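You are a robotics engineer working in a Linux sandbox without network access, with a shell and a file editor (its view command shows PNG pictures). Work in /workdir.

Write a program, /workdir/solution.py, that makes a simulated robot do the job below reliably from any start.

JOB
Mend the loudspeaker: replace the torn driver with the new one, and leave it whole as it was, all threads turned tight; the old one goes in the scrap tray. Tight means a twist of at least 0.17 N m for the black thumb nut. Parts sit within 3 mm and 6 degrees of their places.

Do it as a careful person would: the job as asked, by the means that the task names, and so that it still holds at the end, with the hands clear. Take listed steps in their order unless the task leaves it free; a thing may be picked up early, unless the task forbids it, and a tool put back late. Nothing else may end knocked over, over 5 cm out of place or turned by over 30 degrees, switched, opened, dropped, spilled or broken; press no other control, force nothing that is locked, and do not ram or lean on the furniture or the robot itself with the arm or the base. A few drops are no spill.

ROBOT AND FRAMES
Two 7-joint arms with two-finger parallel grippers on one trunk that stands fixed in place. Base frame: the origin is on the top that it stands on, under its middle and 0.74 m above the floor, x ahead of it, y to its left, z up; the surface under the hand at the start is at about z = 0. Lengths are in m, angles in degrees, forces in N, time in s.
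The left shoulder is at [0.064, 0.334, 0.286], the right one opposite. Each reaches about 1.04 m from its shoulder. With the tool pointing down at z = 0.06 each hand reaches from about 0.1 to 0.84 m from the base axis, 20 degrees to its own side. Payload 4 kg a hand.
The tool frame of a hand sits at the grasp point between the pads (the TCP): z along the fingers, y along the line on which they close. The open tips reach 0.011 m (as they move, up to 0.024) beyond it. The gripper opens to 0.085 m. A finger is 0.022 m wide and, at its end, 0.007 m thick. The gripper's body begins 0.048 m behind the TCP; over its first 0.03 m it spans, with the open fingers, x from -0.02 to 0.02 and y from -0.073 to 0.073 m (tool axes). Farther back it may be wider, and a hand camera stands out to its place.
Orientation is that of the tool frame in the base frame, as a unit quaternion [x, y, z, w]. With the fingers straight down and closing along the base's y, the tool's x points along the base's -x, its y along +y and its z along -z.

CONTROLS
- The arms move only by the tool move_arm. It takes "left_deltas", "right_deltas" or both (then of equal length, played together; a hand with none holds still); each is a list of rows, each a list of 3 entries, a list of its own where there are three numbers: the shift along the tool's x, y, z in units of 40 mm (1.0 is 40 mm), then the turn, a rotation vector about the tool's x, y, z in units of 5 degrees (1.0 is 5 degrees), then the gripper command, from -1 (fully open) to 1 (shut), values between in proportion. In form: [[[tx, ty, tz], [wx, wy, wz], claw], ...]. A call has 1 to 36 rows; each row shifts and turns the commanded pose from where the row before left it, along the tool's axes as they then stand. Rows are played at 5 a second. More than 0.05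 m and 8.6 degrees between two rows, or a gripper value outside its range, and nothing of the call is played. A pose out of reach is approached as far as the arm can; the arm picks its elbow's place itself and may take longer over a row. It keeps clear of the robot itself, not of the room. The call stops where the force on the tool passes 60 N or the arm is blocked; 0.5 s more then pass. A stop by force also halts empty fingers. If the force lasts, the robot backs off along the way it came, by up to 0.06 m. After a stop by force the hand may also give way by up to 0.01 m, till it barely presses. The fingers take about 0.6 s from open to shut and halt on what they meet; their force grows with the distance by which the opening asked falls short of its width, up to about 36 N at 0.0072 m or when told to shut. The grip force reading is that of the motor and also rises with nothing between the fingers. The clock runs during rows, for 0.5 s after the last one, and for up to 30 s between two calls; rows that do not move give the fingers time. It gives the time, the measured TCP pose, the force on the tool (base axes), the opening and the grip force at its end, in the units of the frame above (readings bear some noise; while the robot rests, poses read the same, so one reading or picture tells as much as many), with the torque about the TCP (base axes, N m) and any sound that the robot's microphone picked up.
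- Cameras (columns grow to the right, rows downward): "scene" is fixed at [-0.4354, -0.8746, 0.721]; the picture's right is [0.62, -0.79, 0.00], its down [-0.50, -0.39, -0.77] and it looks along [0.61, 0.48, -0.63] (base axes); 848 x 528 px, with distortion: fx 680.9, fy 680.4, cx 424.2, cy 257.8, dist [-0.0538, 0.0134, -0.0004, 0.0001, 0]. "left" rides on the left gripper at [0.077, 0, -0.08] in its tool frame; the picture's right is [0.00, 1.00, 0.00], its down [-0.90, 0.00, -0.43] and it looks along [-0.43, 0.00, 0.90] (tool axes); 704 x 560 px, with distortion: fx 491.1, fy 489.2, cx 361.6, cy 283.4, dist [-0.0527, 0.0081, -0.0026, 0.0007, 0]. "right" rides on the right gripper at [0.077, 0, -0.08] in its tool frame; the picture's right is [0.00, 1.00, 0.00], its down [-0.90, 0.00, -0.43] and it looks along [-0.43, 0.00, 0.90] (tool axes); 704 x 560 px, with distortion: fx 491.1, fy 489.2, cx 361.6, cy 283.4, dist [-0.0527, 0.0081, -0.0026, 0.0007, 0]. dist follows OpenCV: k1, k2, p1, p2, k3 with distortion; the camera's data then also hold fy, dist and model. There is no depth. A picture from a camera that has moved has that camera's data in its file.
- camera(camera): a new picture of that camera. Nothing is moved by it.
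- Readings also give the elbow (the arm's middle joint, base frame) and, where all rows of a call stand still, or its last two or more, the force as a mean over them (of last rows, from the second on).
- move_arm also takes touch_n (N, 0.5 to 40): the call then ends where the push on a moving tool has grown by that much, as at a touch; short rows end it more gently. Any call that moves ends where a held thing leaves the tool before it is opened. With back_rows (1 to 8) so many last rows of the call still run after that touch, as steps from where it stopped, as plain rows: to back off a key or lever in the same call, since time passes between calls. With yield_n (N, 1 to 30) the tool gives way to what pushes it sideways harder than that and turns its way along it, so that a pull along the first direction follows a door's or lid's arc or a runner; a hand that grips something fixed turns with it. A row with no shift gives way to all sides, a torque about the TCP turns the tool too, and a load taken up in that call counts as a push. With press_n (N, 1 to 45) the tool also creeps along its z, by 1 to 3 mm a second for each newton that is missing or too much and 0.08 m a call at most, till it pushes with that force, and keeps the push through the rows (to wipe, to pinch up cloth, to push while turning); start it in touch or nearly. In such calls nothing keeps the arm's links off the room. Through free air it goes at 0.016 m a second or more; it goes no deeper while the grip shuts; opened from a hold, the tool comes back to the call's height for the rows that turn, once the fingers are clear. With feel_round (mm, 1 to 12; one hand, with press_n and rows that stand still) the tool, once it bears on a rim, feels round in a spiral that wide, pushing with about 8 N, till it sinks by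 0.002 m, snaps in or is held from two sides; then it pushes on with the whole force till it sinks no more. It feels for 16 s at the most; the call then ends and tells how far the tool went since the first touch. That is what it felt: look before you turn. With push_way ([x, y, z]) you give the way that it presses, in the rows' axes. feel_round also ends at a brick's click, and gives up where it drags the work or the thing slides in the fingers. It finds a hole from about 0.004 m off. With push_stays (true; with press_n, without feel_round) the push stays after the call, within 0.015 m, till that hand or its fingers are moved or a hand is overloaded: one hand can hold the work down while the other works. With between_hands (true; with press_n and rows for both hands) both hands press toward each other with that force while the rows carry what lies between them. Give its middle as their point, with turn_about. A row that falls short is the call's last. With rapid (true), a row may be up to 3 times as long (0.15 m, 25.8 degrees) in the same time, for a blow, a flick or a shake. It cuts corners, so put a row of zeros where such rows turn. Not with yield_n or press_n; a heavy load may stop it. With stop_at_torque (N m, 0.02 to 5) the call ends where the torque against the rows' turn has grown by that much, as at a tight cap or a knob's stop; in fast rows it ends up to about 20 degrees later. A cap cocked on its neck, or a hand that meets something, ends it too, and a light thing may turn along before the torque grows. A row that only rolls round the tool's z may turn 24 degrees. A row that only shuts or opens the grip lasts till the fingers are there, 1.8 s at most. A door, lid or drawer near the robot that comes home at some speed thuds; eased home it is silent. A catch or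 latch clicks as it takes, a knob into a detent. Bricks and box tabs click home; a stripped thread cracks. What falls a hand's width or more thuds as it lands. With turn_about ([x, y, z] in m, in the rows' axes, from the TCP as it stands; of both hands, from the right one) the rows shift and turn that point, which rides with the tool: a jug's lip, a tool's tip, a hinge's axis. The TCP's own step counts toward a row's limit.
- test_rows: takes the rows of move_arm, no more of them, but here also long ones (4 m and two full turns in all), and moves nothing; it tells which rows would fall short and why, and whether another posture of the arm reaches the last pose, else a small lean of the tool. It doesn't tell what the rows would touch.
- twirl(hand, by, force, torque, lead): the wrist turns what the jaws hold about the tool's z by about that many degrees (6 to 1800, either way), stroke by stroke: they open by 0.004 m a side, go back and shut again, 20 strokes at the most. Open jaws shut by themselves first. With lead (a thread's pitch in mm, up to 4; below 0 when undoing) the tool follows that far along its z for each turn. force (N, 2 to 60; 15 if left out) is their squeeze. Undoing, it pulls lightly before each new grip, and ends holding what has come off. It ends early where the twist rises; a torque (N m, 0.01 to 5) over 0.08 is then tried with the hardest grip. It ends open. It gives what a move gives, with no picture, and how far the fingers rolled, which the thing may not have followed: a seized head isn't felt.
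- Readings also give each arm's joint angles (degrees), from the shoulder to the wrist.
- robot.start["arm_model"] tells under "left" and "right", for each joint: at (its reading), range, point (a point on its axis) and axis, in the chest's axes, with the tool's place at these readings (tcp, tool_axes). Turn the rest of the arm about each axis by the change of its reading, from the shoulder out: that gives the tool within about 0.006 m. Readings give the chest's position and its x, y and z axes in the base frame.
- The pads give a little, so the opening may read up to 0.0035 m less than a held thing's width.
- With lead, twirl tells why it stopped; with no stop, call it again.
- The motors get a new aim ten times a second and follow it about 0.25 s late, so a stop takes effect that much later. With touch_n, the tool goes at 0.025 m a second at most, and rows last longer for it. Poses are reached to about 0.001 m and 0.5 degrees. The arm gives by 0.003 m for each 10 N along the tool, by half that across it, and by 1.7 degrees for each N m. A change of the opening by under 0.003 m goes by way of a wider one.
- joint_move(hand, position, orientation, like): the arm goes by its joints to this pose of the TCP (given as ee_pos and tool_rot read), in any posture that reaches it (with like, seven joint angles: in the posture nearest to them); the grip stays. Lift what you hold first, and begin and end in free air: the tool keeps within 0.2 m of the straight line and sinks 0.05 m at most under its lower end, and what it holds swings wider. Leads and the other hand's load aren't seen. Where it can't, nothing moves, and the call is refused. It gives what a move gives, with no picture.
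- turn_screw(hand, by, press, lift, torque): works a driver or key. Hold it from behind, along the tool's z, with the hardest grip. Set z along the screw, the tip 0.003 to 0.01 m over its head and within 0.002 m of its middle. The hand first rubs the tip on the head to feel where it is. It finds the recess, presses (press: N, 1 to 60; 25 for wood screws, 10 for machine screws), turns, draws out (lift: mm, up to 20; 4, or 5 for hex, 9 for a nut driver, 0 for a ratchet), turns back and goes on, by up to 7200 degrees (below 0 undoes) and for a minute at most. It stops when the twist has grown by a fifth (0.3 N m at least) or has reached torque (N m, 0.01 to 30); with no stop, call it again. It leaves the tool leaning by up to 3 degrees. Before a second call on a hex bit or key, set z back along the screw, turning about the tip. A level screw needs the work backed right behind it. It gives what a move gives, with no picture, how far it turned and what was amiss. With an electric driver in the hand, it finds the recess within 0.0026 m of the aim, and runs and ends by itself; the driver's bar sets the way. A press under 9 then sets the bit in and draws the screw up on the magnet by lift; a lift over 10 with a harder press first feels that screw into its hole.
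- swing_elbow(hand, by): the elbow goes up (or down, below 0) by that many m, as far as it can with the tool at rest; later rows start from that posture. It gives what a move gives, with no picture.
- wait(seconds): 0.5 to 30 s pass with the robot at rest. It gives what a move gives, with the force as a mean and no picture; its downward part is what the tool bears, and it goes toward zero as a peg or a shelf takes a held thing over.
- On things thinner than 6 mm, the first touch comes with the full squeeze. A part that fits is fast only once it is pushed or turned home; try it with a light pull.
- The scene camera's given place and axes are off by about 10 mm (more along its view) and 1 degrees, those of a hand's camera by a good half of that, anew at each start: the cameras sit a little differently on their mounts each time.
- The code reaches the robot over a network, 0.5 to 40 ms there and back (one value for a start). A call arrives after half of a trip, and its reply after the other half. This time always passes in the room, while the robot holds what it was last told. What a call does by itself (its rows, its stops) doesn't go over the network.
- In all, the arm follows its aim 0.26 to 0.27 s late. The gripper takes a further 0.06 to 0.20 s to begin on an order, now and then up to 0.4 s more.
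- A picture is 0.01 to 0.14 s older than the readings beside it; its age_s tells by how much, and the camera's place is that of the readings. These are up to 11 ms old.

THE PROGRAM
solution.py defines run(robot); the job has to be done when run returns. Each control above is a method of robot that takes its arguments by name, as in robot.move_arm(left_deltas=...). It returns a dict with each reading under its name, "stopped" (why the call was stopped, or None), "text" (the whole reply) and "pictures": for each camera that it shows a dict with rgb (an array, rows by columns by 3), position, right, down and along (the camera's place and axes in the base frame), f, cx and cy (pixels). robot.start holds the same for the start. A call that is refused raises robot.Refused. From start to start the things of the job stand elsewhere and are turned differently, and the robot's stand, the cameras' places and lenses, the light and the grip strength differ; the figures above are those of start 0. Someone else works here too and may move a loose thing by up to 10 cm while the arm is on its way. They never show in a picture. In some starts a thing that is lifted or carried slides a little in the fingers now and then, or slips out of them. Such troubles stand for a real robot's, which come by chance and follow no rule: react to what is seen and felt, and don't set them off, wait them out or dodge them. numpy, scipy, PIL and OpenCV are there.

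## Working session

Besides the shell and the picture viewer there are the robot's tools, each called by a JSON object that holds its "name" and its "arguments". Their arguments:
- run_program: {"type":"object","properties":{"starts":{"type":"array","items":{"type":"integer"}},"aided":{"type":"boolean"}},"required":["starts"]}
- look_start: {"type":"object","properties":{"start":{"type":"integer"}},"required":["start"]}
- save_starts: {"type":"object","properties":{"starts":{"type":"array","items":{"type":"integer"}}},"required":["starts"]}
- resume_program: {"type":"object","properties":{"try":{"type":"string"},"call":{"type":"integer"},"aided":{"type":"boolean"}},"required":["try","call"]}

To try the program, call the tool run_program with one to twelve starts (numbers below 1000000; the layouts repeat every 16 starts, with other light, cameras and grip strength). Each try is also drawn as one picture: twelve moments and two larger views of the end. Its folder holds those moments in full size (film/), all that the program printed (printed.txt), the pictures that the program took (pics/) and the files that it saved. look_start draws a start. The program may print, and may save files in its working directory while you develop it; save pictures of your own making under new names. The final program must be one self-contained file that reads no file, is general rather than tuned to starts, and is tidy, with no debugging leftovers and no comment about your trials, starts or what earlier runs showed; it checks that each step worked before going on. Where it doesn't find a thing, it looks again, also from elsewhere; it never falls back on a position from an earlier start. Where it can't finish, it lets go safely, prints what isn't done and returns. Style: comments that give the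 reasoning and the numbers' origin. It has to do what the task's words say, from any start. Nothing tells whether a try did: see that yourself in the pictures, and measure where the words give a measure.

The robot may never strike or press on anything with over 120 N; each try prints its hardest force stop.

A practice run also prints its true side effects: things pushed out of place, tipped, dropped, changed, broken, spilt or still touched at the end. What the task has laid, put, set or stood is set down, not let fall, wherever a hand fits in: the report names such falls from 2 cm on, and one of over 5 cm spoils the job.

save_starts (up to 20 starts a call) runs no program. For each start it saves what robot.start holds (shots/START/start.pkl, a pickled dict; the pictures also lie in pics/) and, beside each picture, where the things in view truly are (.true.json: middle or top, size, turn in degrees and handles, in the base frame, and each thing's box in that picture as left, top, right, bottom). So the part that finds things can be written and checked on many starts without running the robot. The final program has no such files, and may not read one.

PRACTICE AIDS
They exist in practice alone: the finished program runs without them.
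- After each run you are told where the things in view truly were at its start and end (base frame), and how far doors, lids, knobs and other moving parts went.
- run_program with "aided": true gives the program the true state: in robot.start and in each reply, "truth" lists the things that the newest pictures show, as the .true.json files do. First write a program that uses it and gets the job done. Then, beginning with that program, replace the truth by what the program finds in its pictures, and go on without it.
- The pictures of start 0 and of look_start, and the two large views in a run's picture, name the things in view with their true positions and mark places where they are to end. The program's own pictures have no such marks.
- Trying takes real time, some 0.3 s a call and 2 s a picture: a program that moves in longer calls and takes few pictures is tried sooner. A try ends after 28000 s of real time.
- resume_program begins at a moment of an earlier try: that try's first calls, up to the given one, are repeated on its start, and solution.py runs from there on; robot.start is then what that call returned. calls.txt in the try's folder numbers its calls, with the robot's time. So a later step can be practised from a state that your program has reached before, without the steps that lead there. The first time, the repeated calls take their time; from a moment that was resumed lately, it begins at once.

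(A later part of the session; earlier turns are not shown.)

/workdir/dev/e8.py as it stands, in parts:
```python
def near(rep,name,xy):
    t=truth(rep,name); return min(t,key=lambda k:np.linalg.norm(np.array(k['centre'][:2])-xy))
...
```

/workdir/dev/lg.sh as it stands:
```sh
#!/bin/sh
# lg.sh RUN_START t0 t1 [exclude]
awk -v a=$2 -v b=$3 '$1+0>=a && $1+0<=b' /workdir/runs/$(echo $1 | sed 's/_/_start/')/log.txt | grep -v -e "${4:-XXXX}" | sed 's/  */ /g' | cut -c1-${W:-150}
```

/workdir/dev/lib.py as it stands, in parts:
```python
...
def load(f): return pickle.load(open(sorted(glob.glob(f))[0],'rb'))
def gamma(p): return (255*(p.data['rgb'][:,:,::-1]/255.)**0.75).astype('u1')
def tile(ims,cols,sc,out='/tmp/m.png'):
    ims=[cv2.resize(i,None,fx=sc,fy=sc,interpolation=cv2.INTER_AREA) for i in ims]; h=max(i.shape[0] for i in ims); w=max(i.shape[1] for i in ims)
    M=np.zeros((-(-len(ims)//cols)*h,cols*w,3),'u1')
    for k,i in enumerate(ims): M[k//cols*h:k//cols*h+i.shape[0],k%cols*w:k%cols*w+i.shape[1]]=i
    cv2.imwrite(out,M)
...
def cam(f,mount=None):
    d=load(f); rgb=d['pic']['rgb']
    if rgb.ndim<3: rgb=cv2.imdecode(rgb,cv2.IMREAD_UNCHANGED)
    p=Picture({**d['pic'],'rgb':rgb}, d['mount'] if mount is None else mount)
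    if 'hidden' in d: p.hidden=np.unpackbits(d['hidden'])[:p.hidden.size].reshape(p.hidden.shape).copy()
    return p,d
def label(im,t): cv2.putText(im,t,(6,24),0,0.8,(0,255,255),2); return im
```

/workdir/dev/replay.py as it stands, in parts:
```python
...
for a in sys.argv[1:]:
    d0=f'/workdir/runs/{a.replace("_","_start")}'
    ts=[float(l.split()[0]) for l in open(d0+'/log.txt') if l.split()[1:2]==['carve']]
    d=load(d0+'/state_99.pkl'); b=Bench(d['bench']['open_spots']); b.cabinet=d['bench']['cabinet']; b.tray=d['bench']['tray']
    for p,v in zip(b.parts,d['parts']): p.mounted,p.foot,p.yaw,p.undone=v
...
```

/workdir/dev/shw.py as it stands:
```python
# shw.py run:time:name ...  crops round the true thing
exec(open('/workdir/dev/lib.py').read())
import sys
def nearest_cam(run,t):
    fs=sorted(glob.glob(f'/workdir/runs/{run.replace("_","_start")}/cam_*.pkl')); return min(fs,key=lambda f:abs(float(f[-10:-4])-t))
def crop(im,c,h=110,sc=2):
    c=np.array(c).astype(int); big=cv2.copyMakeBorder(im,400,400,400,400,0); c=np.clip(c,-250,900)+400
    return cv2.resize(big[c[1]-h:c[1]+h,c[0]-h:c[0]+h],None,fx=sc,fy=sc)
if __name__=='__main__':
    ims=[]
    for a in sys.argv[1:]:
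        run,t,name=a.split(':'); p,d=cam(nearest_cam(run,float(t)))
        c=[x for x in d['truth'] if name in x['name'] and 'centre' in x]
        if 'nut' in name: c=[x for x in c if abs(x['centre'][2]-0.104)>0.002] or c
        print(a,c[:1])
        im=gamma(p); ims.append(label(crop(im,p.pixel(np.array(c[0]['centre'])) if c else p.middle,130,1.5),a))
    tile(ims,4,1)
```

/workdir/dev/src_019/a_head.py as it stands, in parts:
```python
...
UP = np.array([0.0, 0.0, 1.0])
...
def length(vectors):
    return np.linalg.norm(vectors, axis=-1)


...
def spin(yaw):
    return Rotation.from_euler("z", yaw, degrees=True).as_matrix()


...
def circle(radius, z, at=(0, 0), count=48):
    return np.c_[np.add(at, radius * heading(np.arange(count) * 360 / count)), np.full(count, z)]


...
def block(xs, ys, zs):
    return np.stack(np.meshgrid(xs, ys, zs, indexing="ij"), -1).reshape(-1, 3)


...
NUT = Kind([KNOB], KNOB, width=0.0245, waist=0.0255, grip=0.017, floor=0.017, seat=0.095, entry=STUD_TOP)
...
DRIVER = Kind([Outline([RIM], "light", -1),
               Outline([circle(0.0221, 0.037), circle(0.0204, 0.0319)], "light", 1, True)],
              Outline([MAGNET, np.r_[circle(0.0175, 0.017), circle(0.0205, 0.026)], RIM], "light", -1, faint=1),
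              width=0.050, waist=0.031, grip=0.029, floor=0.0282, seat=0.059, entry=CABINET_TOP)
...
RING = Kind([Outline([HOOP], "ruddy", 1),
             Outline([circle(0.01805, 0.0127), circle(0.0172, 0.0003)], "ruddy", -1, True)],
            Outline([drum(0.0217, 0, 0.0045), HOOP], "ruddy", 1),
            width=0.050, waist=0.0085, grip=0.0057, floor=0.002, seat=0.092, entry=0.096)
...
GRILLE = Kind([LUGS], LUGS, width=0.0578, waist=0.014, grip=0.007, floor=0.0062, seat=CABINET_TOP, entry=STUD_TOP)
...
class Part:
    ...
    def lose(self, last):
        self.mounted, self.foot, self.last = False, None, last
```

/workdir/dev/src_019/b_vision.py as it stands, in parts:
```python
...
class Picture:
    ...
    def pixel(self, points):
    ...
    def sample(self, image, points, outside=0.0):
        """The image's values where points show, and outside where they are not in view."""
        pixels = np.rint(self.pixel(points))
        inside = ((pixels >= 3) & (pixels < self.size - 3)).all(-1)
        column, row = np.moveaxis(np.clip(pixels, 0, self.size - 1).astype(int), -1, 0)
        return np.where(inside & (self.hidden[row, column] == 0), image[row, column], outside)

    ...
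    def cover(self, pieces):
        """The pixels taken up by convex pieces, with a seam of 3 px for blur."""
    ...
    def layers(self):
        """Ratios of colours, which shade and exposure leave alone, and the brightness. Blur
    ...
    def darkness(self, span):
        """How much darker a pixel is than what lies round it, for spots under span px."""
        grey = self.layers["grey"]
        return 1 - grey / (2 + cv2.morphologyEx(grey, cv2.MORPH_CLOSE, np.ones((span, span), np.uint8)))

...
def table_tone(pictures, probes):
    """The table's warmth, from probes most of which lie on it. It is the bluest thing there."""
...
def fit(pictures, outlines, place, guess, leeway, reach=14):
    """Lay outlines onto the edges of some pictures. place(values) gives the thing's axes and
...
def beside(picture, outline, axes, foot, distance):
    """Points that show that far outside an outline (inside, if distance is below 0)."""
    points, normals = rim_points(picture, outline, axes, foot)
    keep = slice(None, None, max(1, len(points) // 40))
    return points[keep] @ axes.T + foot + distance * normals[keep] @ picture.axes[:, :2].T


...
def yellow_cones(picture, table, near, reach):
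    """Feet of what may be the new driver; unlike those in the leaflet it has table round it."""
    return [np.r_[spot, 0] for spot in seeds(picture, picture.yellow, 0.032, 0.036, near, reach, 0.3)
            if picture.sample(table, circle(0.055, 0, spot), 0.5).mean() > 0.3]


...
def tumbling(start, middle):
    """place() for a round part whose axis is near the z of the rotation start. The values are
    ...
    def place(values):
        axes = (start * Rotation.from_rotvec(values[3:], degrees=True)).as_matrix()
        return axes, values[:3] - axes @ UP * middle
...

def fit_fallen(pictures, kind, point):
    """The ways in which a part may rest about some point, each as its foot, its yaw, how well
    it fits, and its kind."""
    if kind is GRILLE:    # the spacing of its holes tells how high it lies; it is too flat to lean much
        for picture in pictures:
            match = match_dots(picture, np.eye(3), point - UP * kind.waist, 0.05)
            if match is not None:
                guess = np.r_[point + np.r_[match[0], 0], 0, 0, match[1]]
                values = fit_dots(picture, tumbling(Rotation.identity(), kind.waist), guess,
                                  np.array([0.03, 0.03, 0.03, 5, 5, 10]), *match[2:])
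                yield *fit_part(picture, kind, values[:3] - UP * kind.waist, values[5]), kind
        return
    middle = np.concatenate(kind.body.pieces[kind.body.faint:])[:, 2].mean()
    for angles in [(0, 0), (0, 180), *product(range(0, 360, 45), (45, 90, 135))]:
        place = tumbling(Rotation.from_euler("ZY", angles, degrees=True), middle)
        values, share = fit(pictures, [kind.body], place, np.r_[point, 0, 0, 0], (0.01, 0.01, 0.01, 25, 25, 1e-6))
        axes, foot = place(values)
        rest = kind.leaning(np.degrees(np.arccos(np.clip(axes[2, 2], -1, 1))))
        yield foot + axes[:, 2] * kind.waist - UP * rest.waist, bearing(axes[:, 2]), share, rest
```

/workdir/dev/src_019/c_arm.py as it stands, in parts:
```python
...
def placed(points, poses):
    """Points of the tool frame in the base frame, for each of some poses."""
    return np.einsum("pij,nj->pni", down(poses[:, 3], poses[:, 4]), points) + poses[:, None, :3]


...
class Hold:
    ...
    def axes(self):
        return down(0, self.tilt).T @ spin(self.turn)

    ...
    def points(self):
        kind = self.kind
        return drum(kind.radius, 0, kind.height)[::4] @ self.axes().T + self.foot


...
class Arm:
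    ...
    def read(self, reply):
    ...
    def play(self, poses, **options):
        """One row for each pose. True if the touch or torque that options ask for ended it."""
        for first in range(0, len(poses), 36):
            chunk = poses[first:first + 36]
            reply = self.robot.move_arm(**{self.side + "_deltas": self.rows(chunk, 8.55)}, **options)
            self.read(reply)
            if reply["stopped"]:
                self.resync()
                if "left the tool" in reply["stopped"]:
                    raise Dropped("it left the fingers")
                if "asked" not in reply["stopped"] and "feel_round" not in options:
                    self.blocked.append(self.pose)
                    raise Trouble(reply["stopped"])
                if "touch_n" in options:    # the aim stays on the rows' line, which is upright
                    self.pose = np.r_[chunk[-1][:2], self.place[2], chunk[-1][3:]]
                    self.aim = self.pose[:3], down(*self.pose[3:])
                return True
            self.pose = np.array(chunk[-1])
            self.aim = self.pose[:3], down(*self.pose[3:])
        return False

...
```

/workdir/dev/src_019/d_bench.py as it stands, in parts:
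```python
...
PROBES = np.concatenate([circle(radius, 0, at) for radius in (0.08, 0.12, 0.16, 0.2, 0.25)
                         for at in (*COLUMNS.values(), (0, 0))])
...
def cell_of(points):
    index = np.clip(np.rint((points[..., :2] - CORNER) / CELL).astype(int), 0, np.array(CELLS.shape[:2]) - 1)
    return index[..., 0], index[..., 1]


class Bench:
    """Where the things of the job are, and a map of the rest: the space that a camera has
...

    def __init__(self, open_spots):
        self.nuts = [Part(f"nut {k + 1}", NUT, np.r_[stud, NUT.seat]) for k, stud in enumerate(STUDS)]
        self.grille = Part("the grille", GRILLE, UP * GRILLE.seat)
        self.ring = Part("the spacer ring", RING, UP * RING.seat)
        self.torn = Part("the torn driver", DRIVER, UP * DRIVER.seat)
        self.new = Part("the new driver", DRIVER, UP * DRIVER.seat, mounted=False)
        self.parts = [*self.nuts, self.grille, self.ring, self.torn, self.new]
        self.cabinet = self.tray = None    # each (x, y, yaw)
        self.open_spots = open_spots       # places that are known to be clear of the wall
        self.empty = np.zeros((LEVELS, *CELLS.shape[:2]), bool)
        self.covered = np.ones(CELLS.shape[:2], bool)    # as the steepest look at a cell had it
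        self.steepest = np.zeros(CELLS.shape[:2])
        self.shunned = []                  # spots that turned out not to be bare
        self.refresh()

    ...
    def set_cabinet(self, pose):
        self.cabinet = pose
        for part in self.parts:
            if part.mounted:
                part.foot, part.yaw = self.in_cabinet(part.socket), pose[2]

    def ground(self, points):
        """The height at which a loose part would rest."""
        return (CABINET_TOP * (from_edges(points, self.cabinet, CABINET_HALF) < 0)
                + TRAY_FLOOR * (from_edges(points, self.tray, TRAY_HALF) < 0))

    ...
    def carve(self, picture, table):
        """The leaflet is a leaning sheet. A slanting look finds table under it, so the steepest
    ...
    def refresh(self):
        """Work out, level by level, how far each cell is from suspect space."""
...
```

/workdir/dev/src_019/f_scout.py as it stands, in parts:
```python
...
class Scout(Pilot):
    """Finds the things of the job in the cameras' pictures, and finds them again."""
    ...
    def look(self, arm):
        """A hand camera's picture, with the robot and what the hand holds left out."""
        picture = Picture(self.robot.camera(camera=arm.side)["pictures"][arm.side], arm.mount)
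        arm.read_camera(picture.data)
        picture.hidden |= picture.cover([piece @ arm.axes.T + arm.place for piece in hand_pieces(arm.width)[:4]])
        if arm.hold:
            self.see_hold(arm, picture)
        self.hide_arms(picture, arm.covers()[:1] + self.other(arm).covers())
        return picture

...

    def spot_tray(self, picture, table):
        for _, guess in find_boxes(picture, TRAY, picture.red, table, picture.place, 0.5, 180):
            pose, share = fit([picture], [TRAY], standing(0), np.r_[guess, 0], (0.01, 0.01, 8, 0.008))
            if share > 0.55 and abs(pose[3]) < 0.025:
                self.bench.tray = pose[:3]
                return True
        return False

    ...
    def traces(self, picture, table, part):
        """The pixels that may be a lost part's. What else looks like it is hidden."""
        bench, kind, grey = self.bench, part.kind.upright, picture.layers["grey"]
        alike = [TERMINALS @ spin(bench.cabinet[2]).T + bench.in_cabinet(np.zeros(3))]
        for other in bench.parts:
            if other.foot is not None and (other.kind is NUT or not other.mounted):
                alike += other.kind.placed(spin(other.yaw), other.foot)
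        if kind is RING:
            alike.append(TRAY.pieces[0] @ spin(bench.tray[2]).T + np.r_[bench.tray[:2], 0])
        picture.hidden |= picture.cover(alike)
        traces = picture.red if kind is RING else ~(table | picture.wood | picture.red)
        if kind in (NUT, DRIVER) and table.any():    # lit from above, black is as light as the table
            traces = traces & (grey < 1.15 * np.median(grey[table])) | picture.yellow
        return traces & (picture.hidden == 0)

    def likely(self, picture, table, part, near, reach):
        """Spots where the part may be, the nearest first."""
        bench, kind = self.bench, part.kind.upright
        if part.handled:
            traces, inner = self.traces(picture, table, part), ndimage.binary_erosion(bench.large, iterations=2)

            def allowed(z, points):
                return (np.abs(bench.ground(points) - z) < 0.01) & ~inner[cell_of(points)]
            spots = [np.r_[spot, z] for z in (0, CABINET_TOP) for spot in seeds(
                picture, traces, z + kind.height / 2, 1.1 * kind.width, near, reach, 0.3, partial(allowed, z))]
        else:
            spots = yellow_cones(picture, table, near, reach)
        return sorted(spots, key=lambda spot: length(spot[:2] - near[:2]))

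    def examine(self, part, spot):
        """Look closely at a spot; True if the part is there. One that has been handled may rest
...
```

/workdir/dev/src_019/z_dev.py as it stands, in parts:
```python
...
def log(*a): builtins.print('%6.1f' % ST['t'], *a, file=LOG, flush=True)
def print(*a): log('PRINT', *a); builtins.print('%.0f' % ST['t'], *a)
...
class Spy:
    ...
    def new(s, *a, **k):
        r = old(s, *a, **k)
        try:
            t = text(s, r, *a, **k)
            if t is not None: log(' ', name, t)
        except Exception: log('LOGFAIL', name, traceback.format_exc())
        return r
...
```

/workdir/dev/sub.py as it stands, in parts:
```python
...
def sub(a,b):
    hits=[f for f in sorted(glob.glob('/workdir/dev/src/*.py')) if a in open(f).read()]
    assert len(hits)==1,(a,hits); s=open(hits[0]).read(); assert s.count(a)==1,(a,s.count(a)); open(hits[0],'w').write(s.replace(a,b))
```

```bash
cd /workdir; head -c 600 runs/019_start9/calls.txt; echo; grep -n -e ' 69[0-9]\.[0-9]' -e ' 7[0-3][0-9]\.[0-9]' runs/019_start9/calls.txt | grep -v test_rows | cut -c1-220 | head -30; W=220 sh dev/lg.sh 019_9 680 760 'no way is clear' | head -20
```

```text
1 0.1 s camera
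2 1.2 s test_rows
3 6.3 s move_arm
4 6.3 s camera
5 7.2 s test_rows
6 15.0 s move_arm
7 17.7 s move_arm
8 17.9 s test_rows
9 22.2 s move_arm
10 22.2 s camera
11 22.7 s test_rows
12 27.6 s move_arm
13 27.7 s camera
14 27.9 s test_rows
15 31.4 s move_arm
16 31.5 s camera
17 31.9 s test_rows
18 38.8 s move_arm
19 38.8 s camera
20 39.1 s test_rows
21 43.1 s move_arm
22 43.1 s camera
23 43.4 s test_rows
24 49.0 s move_arm
25 49.0 s camera
26 49.3 s test_rows
27 53.8 s move_arm
28 53.8 s camera
29 54.1 s test_rows
30 59.9 s move_arm
31 59.9 s camera
32 60.6 s test_rows
33 64.6 s move_
311:311 695.4 s joint_move
313:313 701.6 s move_arm
314:314 701.6 s camera
316:316 707.9 s move_arm
317:317 715.7 s move_arm
318:318 723.5 s move_arm
319:319 728.6 s move_arm
320:320 730.9 s move_arm
321:321 732.3 s move_arm
323:323 736.2 s move_arm
324:324 736.3 s camera
 680.2 drive left (481.3 -23.5 330.0 y-40.0 t0.0) top 0.42 q [50. 35. 23.] elb 0.04
 688.8 drive right (220.7 -59.9 397.1 y59.2 t0.0) top 0.40 q [ -74. -1. -129.] elb 0.02
 695.4 untwist [ 19. 1. -40. 90. 0. 90. 0.]
 701.6 drive right (304.4 -7.6 184.1 y0.0 t35.0) top 0.40 q [ 56. 22. -29.] elb 0.06
 730.9 PRINT Trying to shift new: the left hand touches something
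 736.2 drive right (170.4 -77.2 335.7 y-30.0 t25.0) top 0.34 q [ 58. 4. -34.] elb 0.02
 736.2 carve 
 736.2 likely the new driver [array([ 261.1, -131.3, 0. ]), array([ 329.8, -126.8, 0. ]), array([335.9, -59.5, 0. ]), array([ 229., -262., 85.]), array([ 302.3, -255.1, 0. ]), array([384.8, -7.6, 0. ]), array([ 251.9, -3
 740.2 drive right (251.5 -128.8 202.5 y-15.0 t12.0) top 0.34 q [ 40. 2. -20.] elb 0.01
 745.6 drive left (481.3 -23.5 420.0 y-40.0 t0.0) top 0.42 q [47. 38. 22.] elb 0.03
 755.1 drive right (241.9 -59.9 187.1 y105.0 t-15.0) top 0.20 q [ 40. 22. -32.] elb 0.07
```

```bash
cd /workdir; W=190 sh dev/lg.sh 019_12 470 568 'no way is clear\|fallen\|likely\|carve' | head -24;  W=190 sh dev/lg.sh 019_12 567 600 'no way is clear\|fallen\|likely\|carve\|other arm\|plan_pick' | tail -8
```

```text
 471.6 drive right (290.6 -384.9 335.7 y30.0 t25.0) top 0.34 q [-18. -21. 18.] elb 0.07
 476.4 drive right (385.9 -214.1 195.6 y45.0 t25.0) top 0.34 q [ 3. 3. -2.] elb 0.01
 487.3 drive right (421.8 -252.3 187.1 y-90.0 t-15.0) top 0.20 q [10. 17. 13.] elb 0.02
 492.9 drive right (527.7 -239.4 251.1 y-30.0 t-15.0) top 0.25 q [ 6. 34. 3.] elb 0.00
 492.9 examine False [ 421.8 -178.3 0. ] | err [206.8 188.7 17. ] yaw 125.0 tilt 73
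 506.8 drive right (305.7 -148.0 195.6 y90.0 t25.0) top 0.33 q [ 8. 5. -4.] elb 0.01
 519.7 drive right (324.8 -168.8 187.1 y-75.0 t-15.0) top 0.20 q [17. 9. 1.] elb 0.00
 527.2 drive left (-128.1 -186.8 420.0 y-110.0 t0.0) top 0.42 q [104. 39. -19.] elb 0.03
 544.9 drive right (207.5 -97.3 219.1 y180.0 t-15.0) top 0.26 q [ 33. -0. -40.] elb 0.00
 544.9 examine False [305.7 -97.3 0. ] | err [ 90.7 269.7 17. ] yaw 125.0 tilt 73
 551.4 drive right (263.5 -277.1 335.7 y135.0 t25.0) top 0.34 q [-13. 0. -5.] elb 0.01
 555.3 drive right (238.4 -366.9 200.5 y90.0 t25.0) top 0.34 q [-31. 3. 13.] elb 0.00
 561.6 drive right (260.7 -307.5 208.1 y30.0 t-15.0) top 0.21 q [ 6. 5. -7.] elb 0.01
 567.1 drive right (260.7 -333.2 208.1 y-30.0 t-15.0) top 0.21 q [-4. 4. 6.] elb 0.01
 567.1 examine True [ 238.4 -320.4 85. ] | err [ 23.4 46.6 102. ] yaw 125.0 tilt 73
 567.1 find_part the new driver lean 73.39572467767219 yaw 56 [ 221.4 -355. 0. ] | err [ 6.4 12. 17. ] yaw 125.0 tilt 73
 567.1 replan: the new driver was moved
 567.1 plan_pick the new driver on the table left (221.4 -355.0 40.2 y55.5 t0.0) (100.0 -160.0 40.2 y20.0 t0.0)
 567.1 replan: the other arm is in the way
 567.1 plan_pick the new driver on the table left (222.6 -353.3 40.1 y-124.5 t6.0) (102.0 -159.3 40.1 y-160.0 t6.0)
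 567.1 replan: the other arm is in the way
 567.1 plan_pick the new driver on the table left (221.4 -355.0 40.2 y55.5 t0.0) (100.0 -160.0 40.2 y20.0 t0.0)
 567.1 replan: the other arm is in the way
 567.1 plan_pick the new driver on the table left (221.4 -355.0 40.2 y-124.5 t0.0) (100.0 -160.0 40.2 y-160.0 t0.0)
 567.1 PRINT Trying to shift new: no arm gets there
 567.1 noway: no arm gets there
 567.1 PRINT Trying to shift new: no arm gets there
 567.1 noway: no arm gets there
 567.1 PRINT Trying to shift new: no arm gets there
 567.1 noway: no arm gets there
 567.1 PRINT Trying to shift new: no arm gets there
 567.1 plan_turning nut 1 right tilt 0.0 -107..85 at 37
```

```bash
cd /workdir; cat > dev/lik.py <<'E'
# dataset of search pictures: rank of the true place among the candidates
exec(open('/workdir/dev/shw.py').read().split("if __name__")[0])
import copy
def cases(runs,most=4):
    for a in runs:
        d0=f'/workdir/runs/{a.replace("_","_start")}'; L=[l.split() for l in open(d0+'/log.txt')]
        d=load(d0+'/state_99.pkl'); b=Bench(d['bench']['open_spots']); b.cabinet=d['bench']['cabinet']; b.set_cabinet(b.cabinet)
        lost=None; n=0; known={}
        for l in L:
            if len(l)<2: continue
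            if l[1] in('spot_tray',): b.tray=np.array(re.findall(r'-?[\d.]+',' '.join(l[3:]).split(']')[0]),float)
            if l[1]=='INJECT' or 'left the fingers' in ' '.join(l): n=0
            if l[1] in('see_hold','plan_pick') : lost='nut' if l[2]=='nut' else 'new'; n=0
            if l[1]=='carve':
                p,c=cam(d0+'/cam_%06.1f.pkl'%float(l[0])); n+=1
                if c['tone'] is None: c['tone']=table_tone([p],PROBES)
                if n>most and lost: continue
                table=p.table(c['tone']); b.carve(p,table)
                for x in c['truth']:
                    if 'centre' not in x: continue
                    if 'new' in x['name']: known['new']=x
                    if 'nut' in x['name'] and abs(x['centre'][2]-0.104)>0.002: known['nut']=x
                if not lost: continue
                part=b.new if lost=='new' else b.nuts[0]; part.handled=True; part.lose(None)
                if lost=='nut' and 'new' in known: b.new.foot=np.r_[known['new']['centre'][:2],0]
                x=[x for x in c['truth'] if 'centre' in x and lost in x['name'] and abs(x['centre'][2]-0.104)>0.002]
                b.refresh()
                yield a,float(l[0]),b,part,p,table,x[0] if x else None
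RUNS=['019_2','019_6','019_9','019_10','019_12','019_15']
if __name__=='__main__':
    s=Scout.__new__(Scout); out=[]; bad=[]
    for a,t,b,part,p,table,x in cases(sys.argv[1:] or RUNS):
        s.bench=b; near=np.r_[(p.place+p.axes[:,2]*0.45)[:2],0]
        sp=s.likely(p,table,part,near,0.35)
        rank=next((k for k,q in enumerate(sp) if x and length(q[:2]-x['centre'][:2])<0.03),None)
        out.append(f"{t:.0f}{part.name[4]}:{rank if x else '-'}/{len(sp)}")
        if x and rank!=0 or (not x and sp):
            im=gamma(p); im[p.hidden>0,2]=np.minimum(im[p.hidden>0,2].astype(int)+50,255)
            for k,q in enumerate(sp): cv2.putText(im,str(k),tuple(p.pixel(q+UP*.015).astype(int).tolist()),0,0.9,(255,0,255),2)
            if x: cv2.circle(im,tuple(p.pixel(np.array(x['centre'])).astype(int).tolist()),35,(0,255,0),2)
            bad.append((x is None,label(im,f'{a} {t:.0f} {part.name}')))
    print(' '.join(out)); print(len(out),len(bad)); bad.sort(key=lambda b:b[0])
    if bad: tile([b[1] for b in bad[:20]],5,0.52)
E
time python3 dev/lik.py
```

```text
170n:0/8 249n:0/8 324n:1/10 358n:0/7 449n:0/7 13671:0/16 14381:0/20 14991:0/18 15851:2/18 16121:0/16 16461:2/19 16821:0/20 17311:0/19 17791:0/20 18271:0/17 18771:0/15 19341:0/18 19731:0/19 20061:0/20 20561:0/18 20901:0/18 21261:0/18 21761:0/18 22261:0/17 22751:0/18 23141:0/19 23631:0/16 24111:0/18 24681:0/17 25261:0/18 25651:0/19 26151:0/19 26491:0/17 26831:0/18 27461:0/18 27961:0/18 28291:0/16 28771:0/20 29261:0/20 29741:0/17 30231:0/19 30581:0/17 30901:0/17 31391:0/17 31891:0/19 32271:0/20 32661:0/15 33011:0/18 33491:0/17 33831:0/18 34331:0/18 34671:0/18 35011:0/18 35501:0/19 36121:0/18 36461:0/19 36791:0/16 37281:0/18 37771:0/18 38261:0/17 38651:0/17 39041:0/18 39531:0/18 39921:0/19 40271:0/18 40901:0/19 41381:0/19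 41771:0/17 42101:0/17 42591:0/16 43081:0/15 43571:0/21 44071:0/20 44561:0/18 45061:0/18 45571:0/18 45961:0/17 46571:0/19 47061:0/19 47581:0/18 48081:0/18 48481:0/18 48841:0/17 49351:0/19 163n:0/10 217n:0/13 264n:0/13 310n:0/13 355n:0/13 400n:0/13 444n:0/12 490n:0/13 538n:0/13 582n:0/13 627n:0/13 672n:0/13 717n:0/13 763n:0/13 808n:0/13 855n:0/13 900n:0/13 945n:0/13 992n:0/13 1037n:0/13 1082n:0/13 1129n:0/11 1173n:0/13 1219n:0/13 1264n:0/13 1357n:0/12 16411:0/14 17181:0/17 18021:None/16 18841:1/12 19401:None/15 20241:1/16 40111:None/15 41091:0/17 41671:0/16 164n:4/7 229n:3/5 418n:0/5 519n:0/12 640n:0/3 736n:0/7 861n:1/8 905n:0/7 1001n:0/11 12851:0/14 13601:0/16 14311:0/13 15201:0/14 15901:0/14 16591:-/13 17281:0/15 17951:0/15 18651:0/13 19341:0/14 20031:0/14 20741:0/14 21421:0/14 22111:0/14 22801:0/14 23511:0/13 24211:-/14 24901:0/14 25621:-/15 26251:0/14 26941:0/14 27621:0/14 28301:0/13 28991:0/13 29681:0/15 30361:0/14 192n:0/12 246n:5/9 350n:1/7 451n:None/7 459n:8/9 1139n:0/12 1232n:0/11 1325n:0/13 1391n:None/13 1525n:4/6 1587n:None/7 1623n:None/9 26661:0/12 27761:0/17 160n:0/7 218n:0/8 335n:0/8 391n:0/8 472n:None/10 551n:2/8 7971:0/17 8701:None/17 9901:0/13 10941:None/13 11961:0/12 161n:0/8 255n:0/8 258n:0/9 261n:0/12 33901:0/18 34641:-/17 35151:0/15 36071:None/17 36691:-/18 37121:7/16 37691:0/15 38741:None/18 40051:0/16 40611:0/16 41161:0/12 42241:None/13 43151:0/12 43191:None/17
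197 33
real	0m50.008s
user	0m42.529s
sys	0m2.695s
```

View /tmp/m.png

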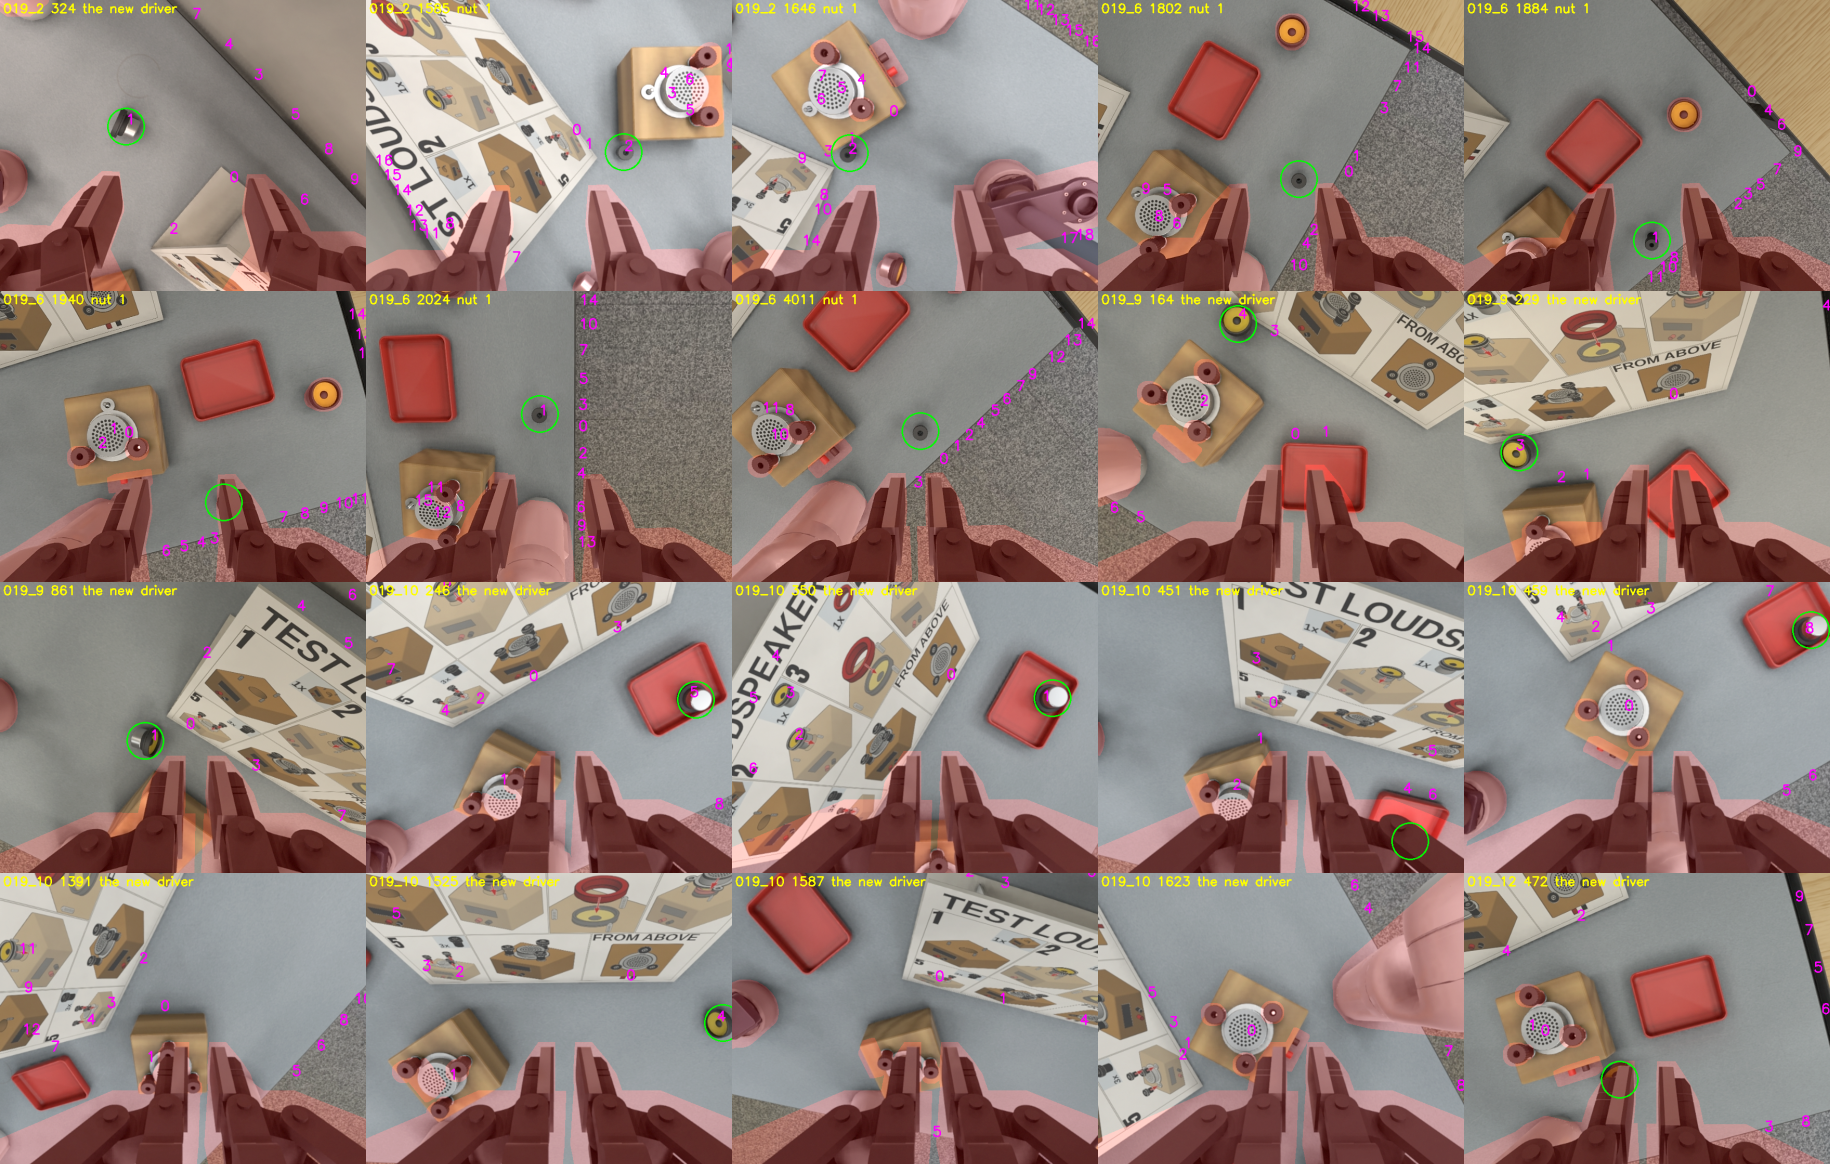

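```bash
cd /workdir; cat dev/sub.py; python3 - <<'E'
exec(open('dev/sub.py').read())
sub('''        traces = picture.red if kind is RING else ~(table | picture.wood | picture.red)
        if kind in (NUT, DRIVER) and table.any():    # lit from above, black is as light as the table
            traces = traces & (grey < 1.15 * np.median(grey[table])) | picture.yellow
        return traces & (picture.hidden == 0)
''','''        traces = picture.red if kind is RING else ~(table | picture.wood | picture.red)
        if kind in (NUT, DRIVER):    # lit from above, black is hardly darker than the table
            span = int(2 * kind.width * picture.focal[0] / picture.place[2])
            traces = np.clip(picture.darkness(span) / 0.3 - 0.3, picture.yellow, 1) * ~(picture.wood | picture.red)
        return traces * (picture.hidden == 0)
''')
sub('''        bench, kind, grey = self.bench, part.kind.upright, picture.layers["grey"]
''','''        bench, kind = self.bench, part.kind.upright
''')
sub('''            traces, inner = self.traces(picture, table, part), ndimage.binary_erosion(bench.large, iterations=2)

            def allowed(z, points):
                return (np.abs(bench.ground(points) - z) < 0.01) & ~inner[cell_of(points)]
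''','''            traces, plain = self.traces(picture, table, part), table | picture.wood | picture.red
            if bench.grille.mounted:
                plain |= picture.cover(GRILLE.placed(spin(bench.grille.yaw), bench.grille.foot)) > 0

            def allowed(z, points):    # at the rim of floor or leaflet, half of what lies round is not plain
                around = picture.sample(plain, points[:, None] + circle(kind.radius + 0.02, 0, count=12), 0.6)
                return (np.abs(bench.ground(points) - z) < 0.01) * np.clip(around.mean(1) / 0.3 - 1.6, 0, 1)
''')
sub("1.1 * kind.width, near, reach, 0.3, partial(allowed, z))]","1.1 * kind.width, near, reach, 0.45, partial(allowed, z))]")
E
sed -i 's/if x and rank!=0 or (not x and sp):/if x and rank is None or len(sp)>2:/; s/if n>most and lost: continue/if lost and (n>most or (a,lost) in (("019_2","nut"),("019_6","new"),("019_9","nut")) and hash(l[0])%6): continue/; s/hash(l\[0\])/int(float(l[0]))/' dev/lik.py; time python3 dev/lik.py
```

```text
import glob
def sub(a,b):
    hits=[f for f in sorted(glob.glob('/workdir/dev/src/*.py')) if a in open(f).read()]
    assert len(hits)==1,(a,hits); s=open(hits[0]).read(); assert s.count(a)==1,(a,s.count(a)); open(hits[0],'w').write(s.replace(a,b))
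170n:0/1 249n:0/4 324n:0/1 358n:0/2 449n:0/2 15851:2/11 22751:0/16 25261:0/15 27961:0/14 30901:0/15 33011:0/15 40271:0/15 41771:0/16 43571:0/16 45061:0/17 45961:0/16 46571:0/15 48481:0/14 48841:0/15 163n:0/3 355n:0/6 444n:0/6 582n:0/6 763n:0/6 900n:0/6 1129n:0/6 16411:0/8 17181:0/8 18021:0/12 18841:3/12 19401:None/12 20241:0/8 40111:0/10 41091:0/14 41671:0/12 164n:3/8 229n:3/4 418n:0/5 519n:0/8 640n:0/4 736n:0/7 861n:0/4 905n:None/1 1001n:0/8 15901:0/11 22801:0/13 26941:0/13 30361:0/10 192n:0/4 246n:4/5 350n:1/2 451n:None/4 459n:2/3 1139n:None/7 1232n:0/4 1325n:0/5 1391n:None/2 1525n:3/4 1587n:None/3 1623n:None/1 26661:2/9 27761:0/8 160n:0/2 218n:0/1 335n:0/2 391n:0/2 472n:None/8 551n:2/6 7971:0/14 8701:0/12 9901:0/13 10941:0/13 11961:0/12 161n:0/3 255n:0/3 258n:0/4 261n:0/6 33901:1/14 34641:-/15 35151:0/15 36071:2/15 36691:-/14 37121:11/14 37691:0/15 38741:0/7 40051:0/11 40611:0/10 41161:0/7 42241:0/5 43151:0/5 43191:5/15
91 82
real	0m39.053s
user	0m34.244s
sys	0m4.413s
```

View /tmp/m.png

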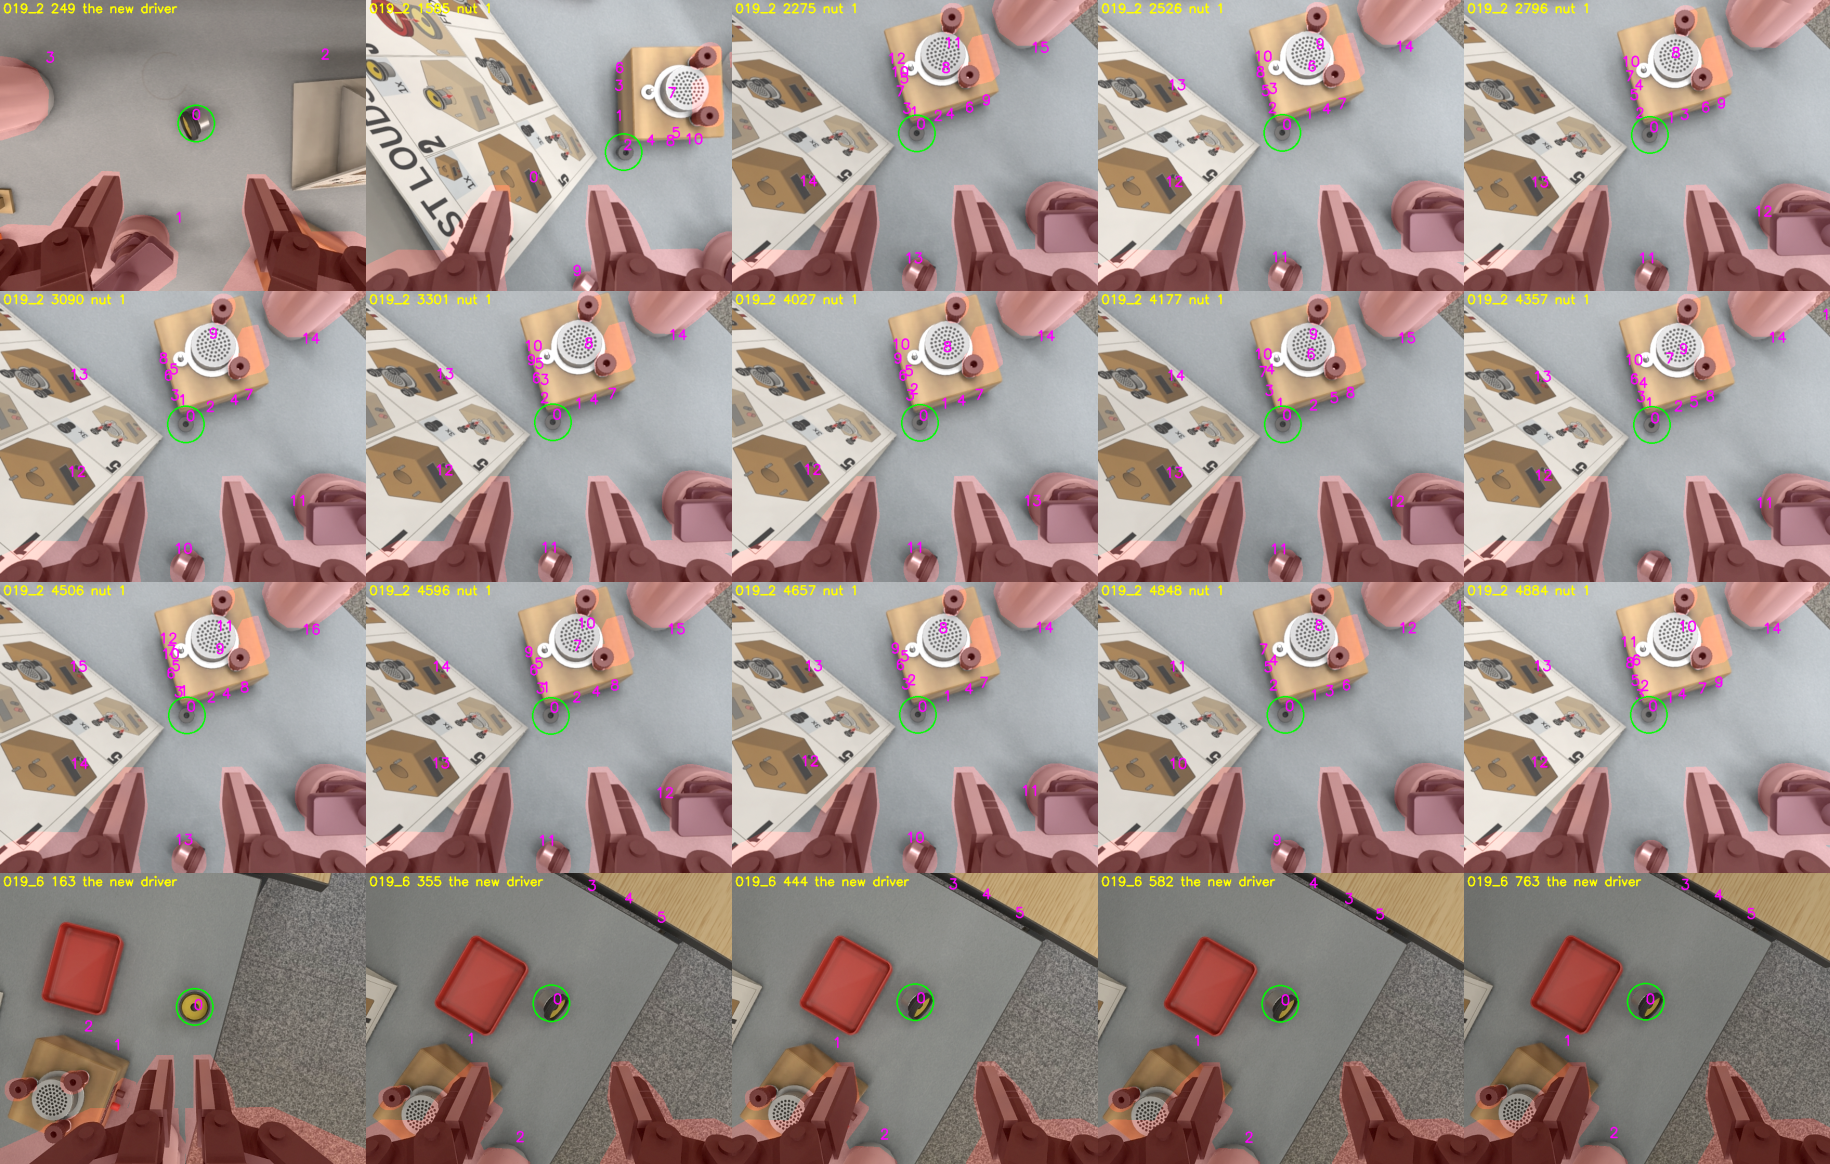

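```bash
cd /workdir; python3 - <<'E'
exec(open('dev/sub.py').read())
sub('''def fit_fallen(pictures, kind, point):
''','''def tumbles(pictures, kind, point, leans, rises):
    """Try a round part's outline at all yaws, some leans and small shifts about a point. Returns
    (share of it on sharp edges, place(), its values) for each turn, the best first. Across 4 mm
    a shadow changes the light by under 0.05, and a part's edge by 0.25 or more."""
    line, body, found = np.arange(-0.0125, 0.013, 0.0025), kind.body, []
    shifts, middle = block(line, line, rises), np.concatenate(body.pieces[body.faint:])[:, 2].mean()
    for angles in [(0, 0), (0, 180), *product(range(0, 360, 20), leans)]:
        place, share = tumbling(Rotation.from_euler("ZY", angles, degrees=True), middle), 0
        for picture in pictures:
            inner, outer = (picture.sample(picture.layers[body.layer], shifts[:, None] + beside(
                picture, body, *place(np.r_[point, 0, 0, 0]), seam), np.nan) for seam in (-0.002, 0.002))
            step = body.sign * (inner - outer) if body.sign else np.abs(inner - outer)
            share += np.nan_to_num(np.clip((step - 0.05) / 0.2, 0, 1), nan=0.25).mean(1) / len(pictures)
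        found.append((share.max(), place, np.r_[point + shifts[share.argmax()], 0, 0, 0]))
    return sorted(found, key=lambda item: -item[0])


def fit_fallen(pictures, kind, point):
''')
sub('''    middle = np.concatenate(kind.body.pieces[kind.body.faint:])[:, 2].mean()
    for angles in [(0, 0), (0, 180), *product(range(0, 360, 45), (45, 90, 135))]:
        place = tumbling(Rotation.from_euler("ZY", angles, degrees=True), middle)
        values, share = fit(pictures, [kind.body], place, np.r_[point, 0, 0, 0], (0.01, 0.01, 0.01, 25, 25, 1e-6))
''','''    for _, place, guess in tumbles(pictures, kind, point, (25, 50, 77, 103, 130, 155), np.arange(-4, 5) * 0.003)[:8]:
        values, share = fit(pictures, [kind.body], place, guess, (0.005, 0.005, 0.005, 15, 15, 1e-6), 8)
''')
sub('''        else:
            spots = yellow_cones(picture, table, near, reach)
        return sorted(spots, key=lambda spot: length(spot[:2] - near[:2]))
''','''            shares = [tumbles([picture], kind, spot + UP * kind.height / 2, [77], 0)[0][0] for spot in spots]
            self.shares = sorted(shares)[::-1]
            return [spots[k] for k in np.argsort(shares)[::-1] if shares[k] > 0.0]
        return sorted(yellow_cones(picture, table, near, reach), key=lambda spot: length(spot[:2] - near[:2]))
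''')
E
python3 - <<'E'
s=open('/workdir/dev/lik.py').read()
s=s.replace('''out.append(f"{t:.0f}{part.name[4]}:{rank if x else '-'}/{len(sp)}")''','''out.append(f"{part.name[4]}{rank if x else '-'}:{'' if rank is None else '%.0f'%(100*s.shares[rank])}/{100*max([v for v,q in zip(s.shares,sp) if not x or length(q[:2]-x['centre'][:2])>0.05]+[0]):.0f}")''')
s=s.replace("if x and rank is None or len(sp)>2:","if x and rank!=0:").replace("enumerate(sp): cv2","enumerate(sp[:3]): cv2")
open('/workdir/dev/lik.py','w').write(s)
E
time python3 dev/lik.py
```

```text
n0:78/0 n0:92/27 n0:54/0 n0:94/13 n0:100/18 12:53/60 13:42/64 14:42/57 12:42/53 14:38/54 13:42/54 12:42/53 14:44/55 15:38/57 15:39/55 15:36/60 13:42/60 13:42/59 13:44/58 n0:100/40 n0:98/58 n0:96/58 n0:96/59 n0:98/59 n0:100/57 n0:100/60 10:91/56 10:99/58 10:100/67 10:100/76 1None:/61 10:98/67 10:88/77 10:76/69 10:77/64 n0:93/69 n0:99/62 n0:93/55 n0:96/66 n0:87/25 n0:77/66 n0:83/30 nNone:/18 n0:100/70 10:100/53 10:99/55 10:100/56 10:99/55 n0:100/61 n0:77/56 n0:81/49 nNone:/53 n0:90/59 nNone:/35 n0:90/66 n0:100/58 nNone:/34 n0:87/52 nNone:/33 nNone:/41 10:82/43 10:95/62 n0:100/38 n0:93/0 n0:93/36 n0:100/35 nNone:/67 n0:82/67 12:62/62 10:93/68 10:73/66 10:87/58 10:86/58 n0:96/53 n0:100/63 n0:96/59 n0:96/66 10:76/67 1-:/59 10:80/56 10:99/67 1-:/58 10:98/60 10:86/55 10:98/63 10:100/62 10:93/62 10:96/51 10:100/27 10:100/63 10:100/69
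91 23
real	1m17.681s
user	1m15.492s
sys	0m1.809s
```

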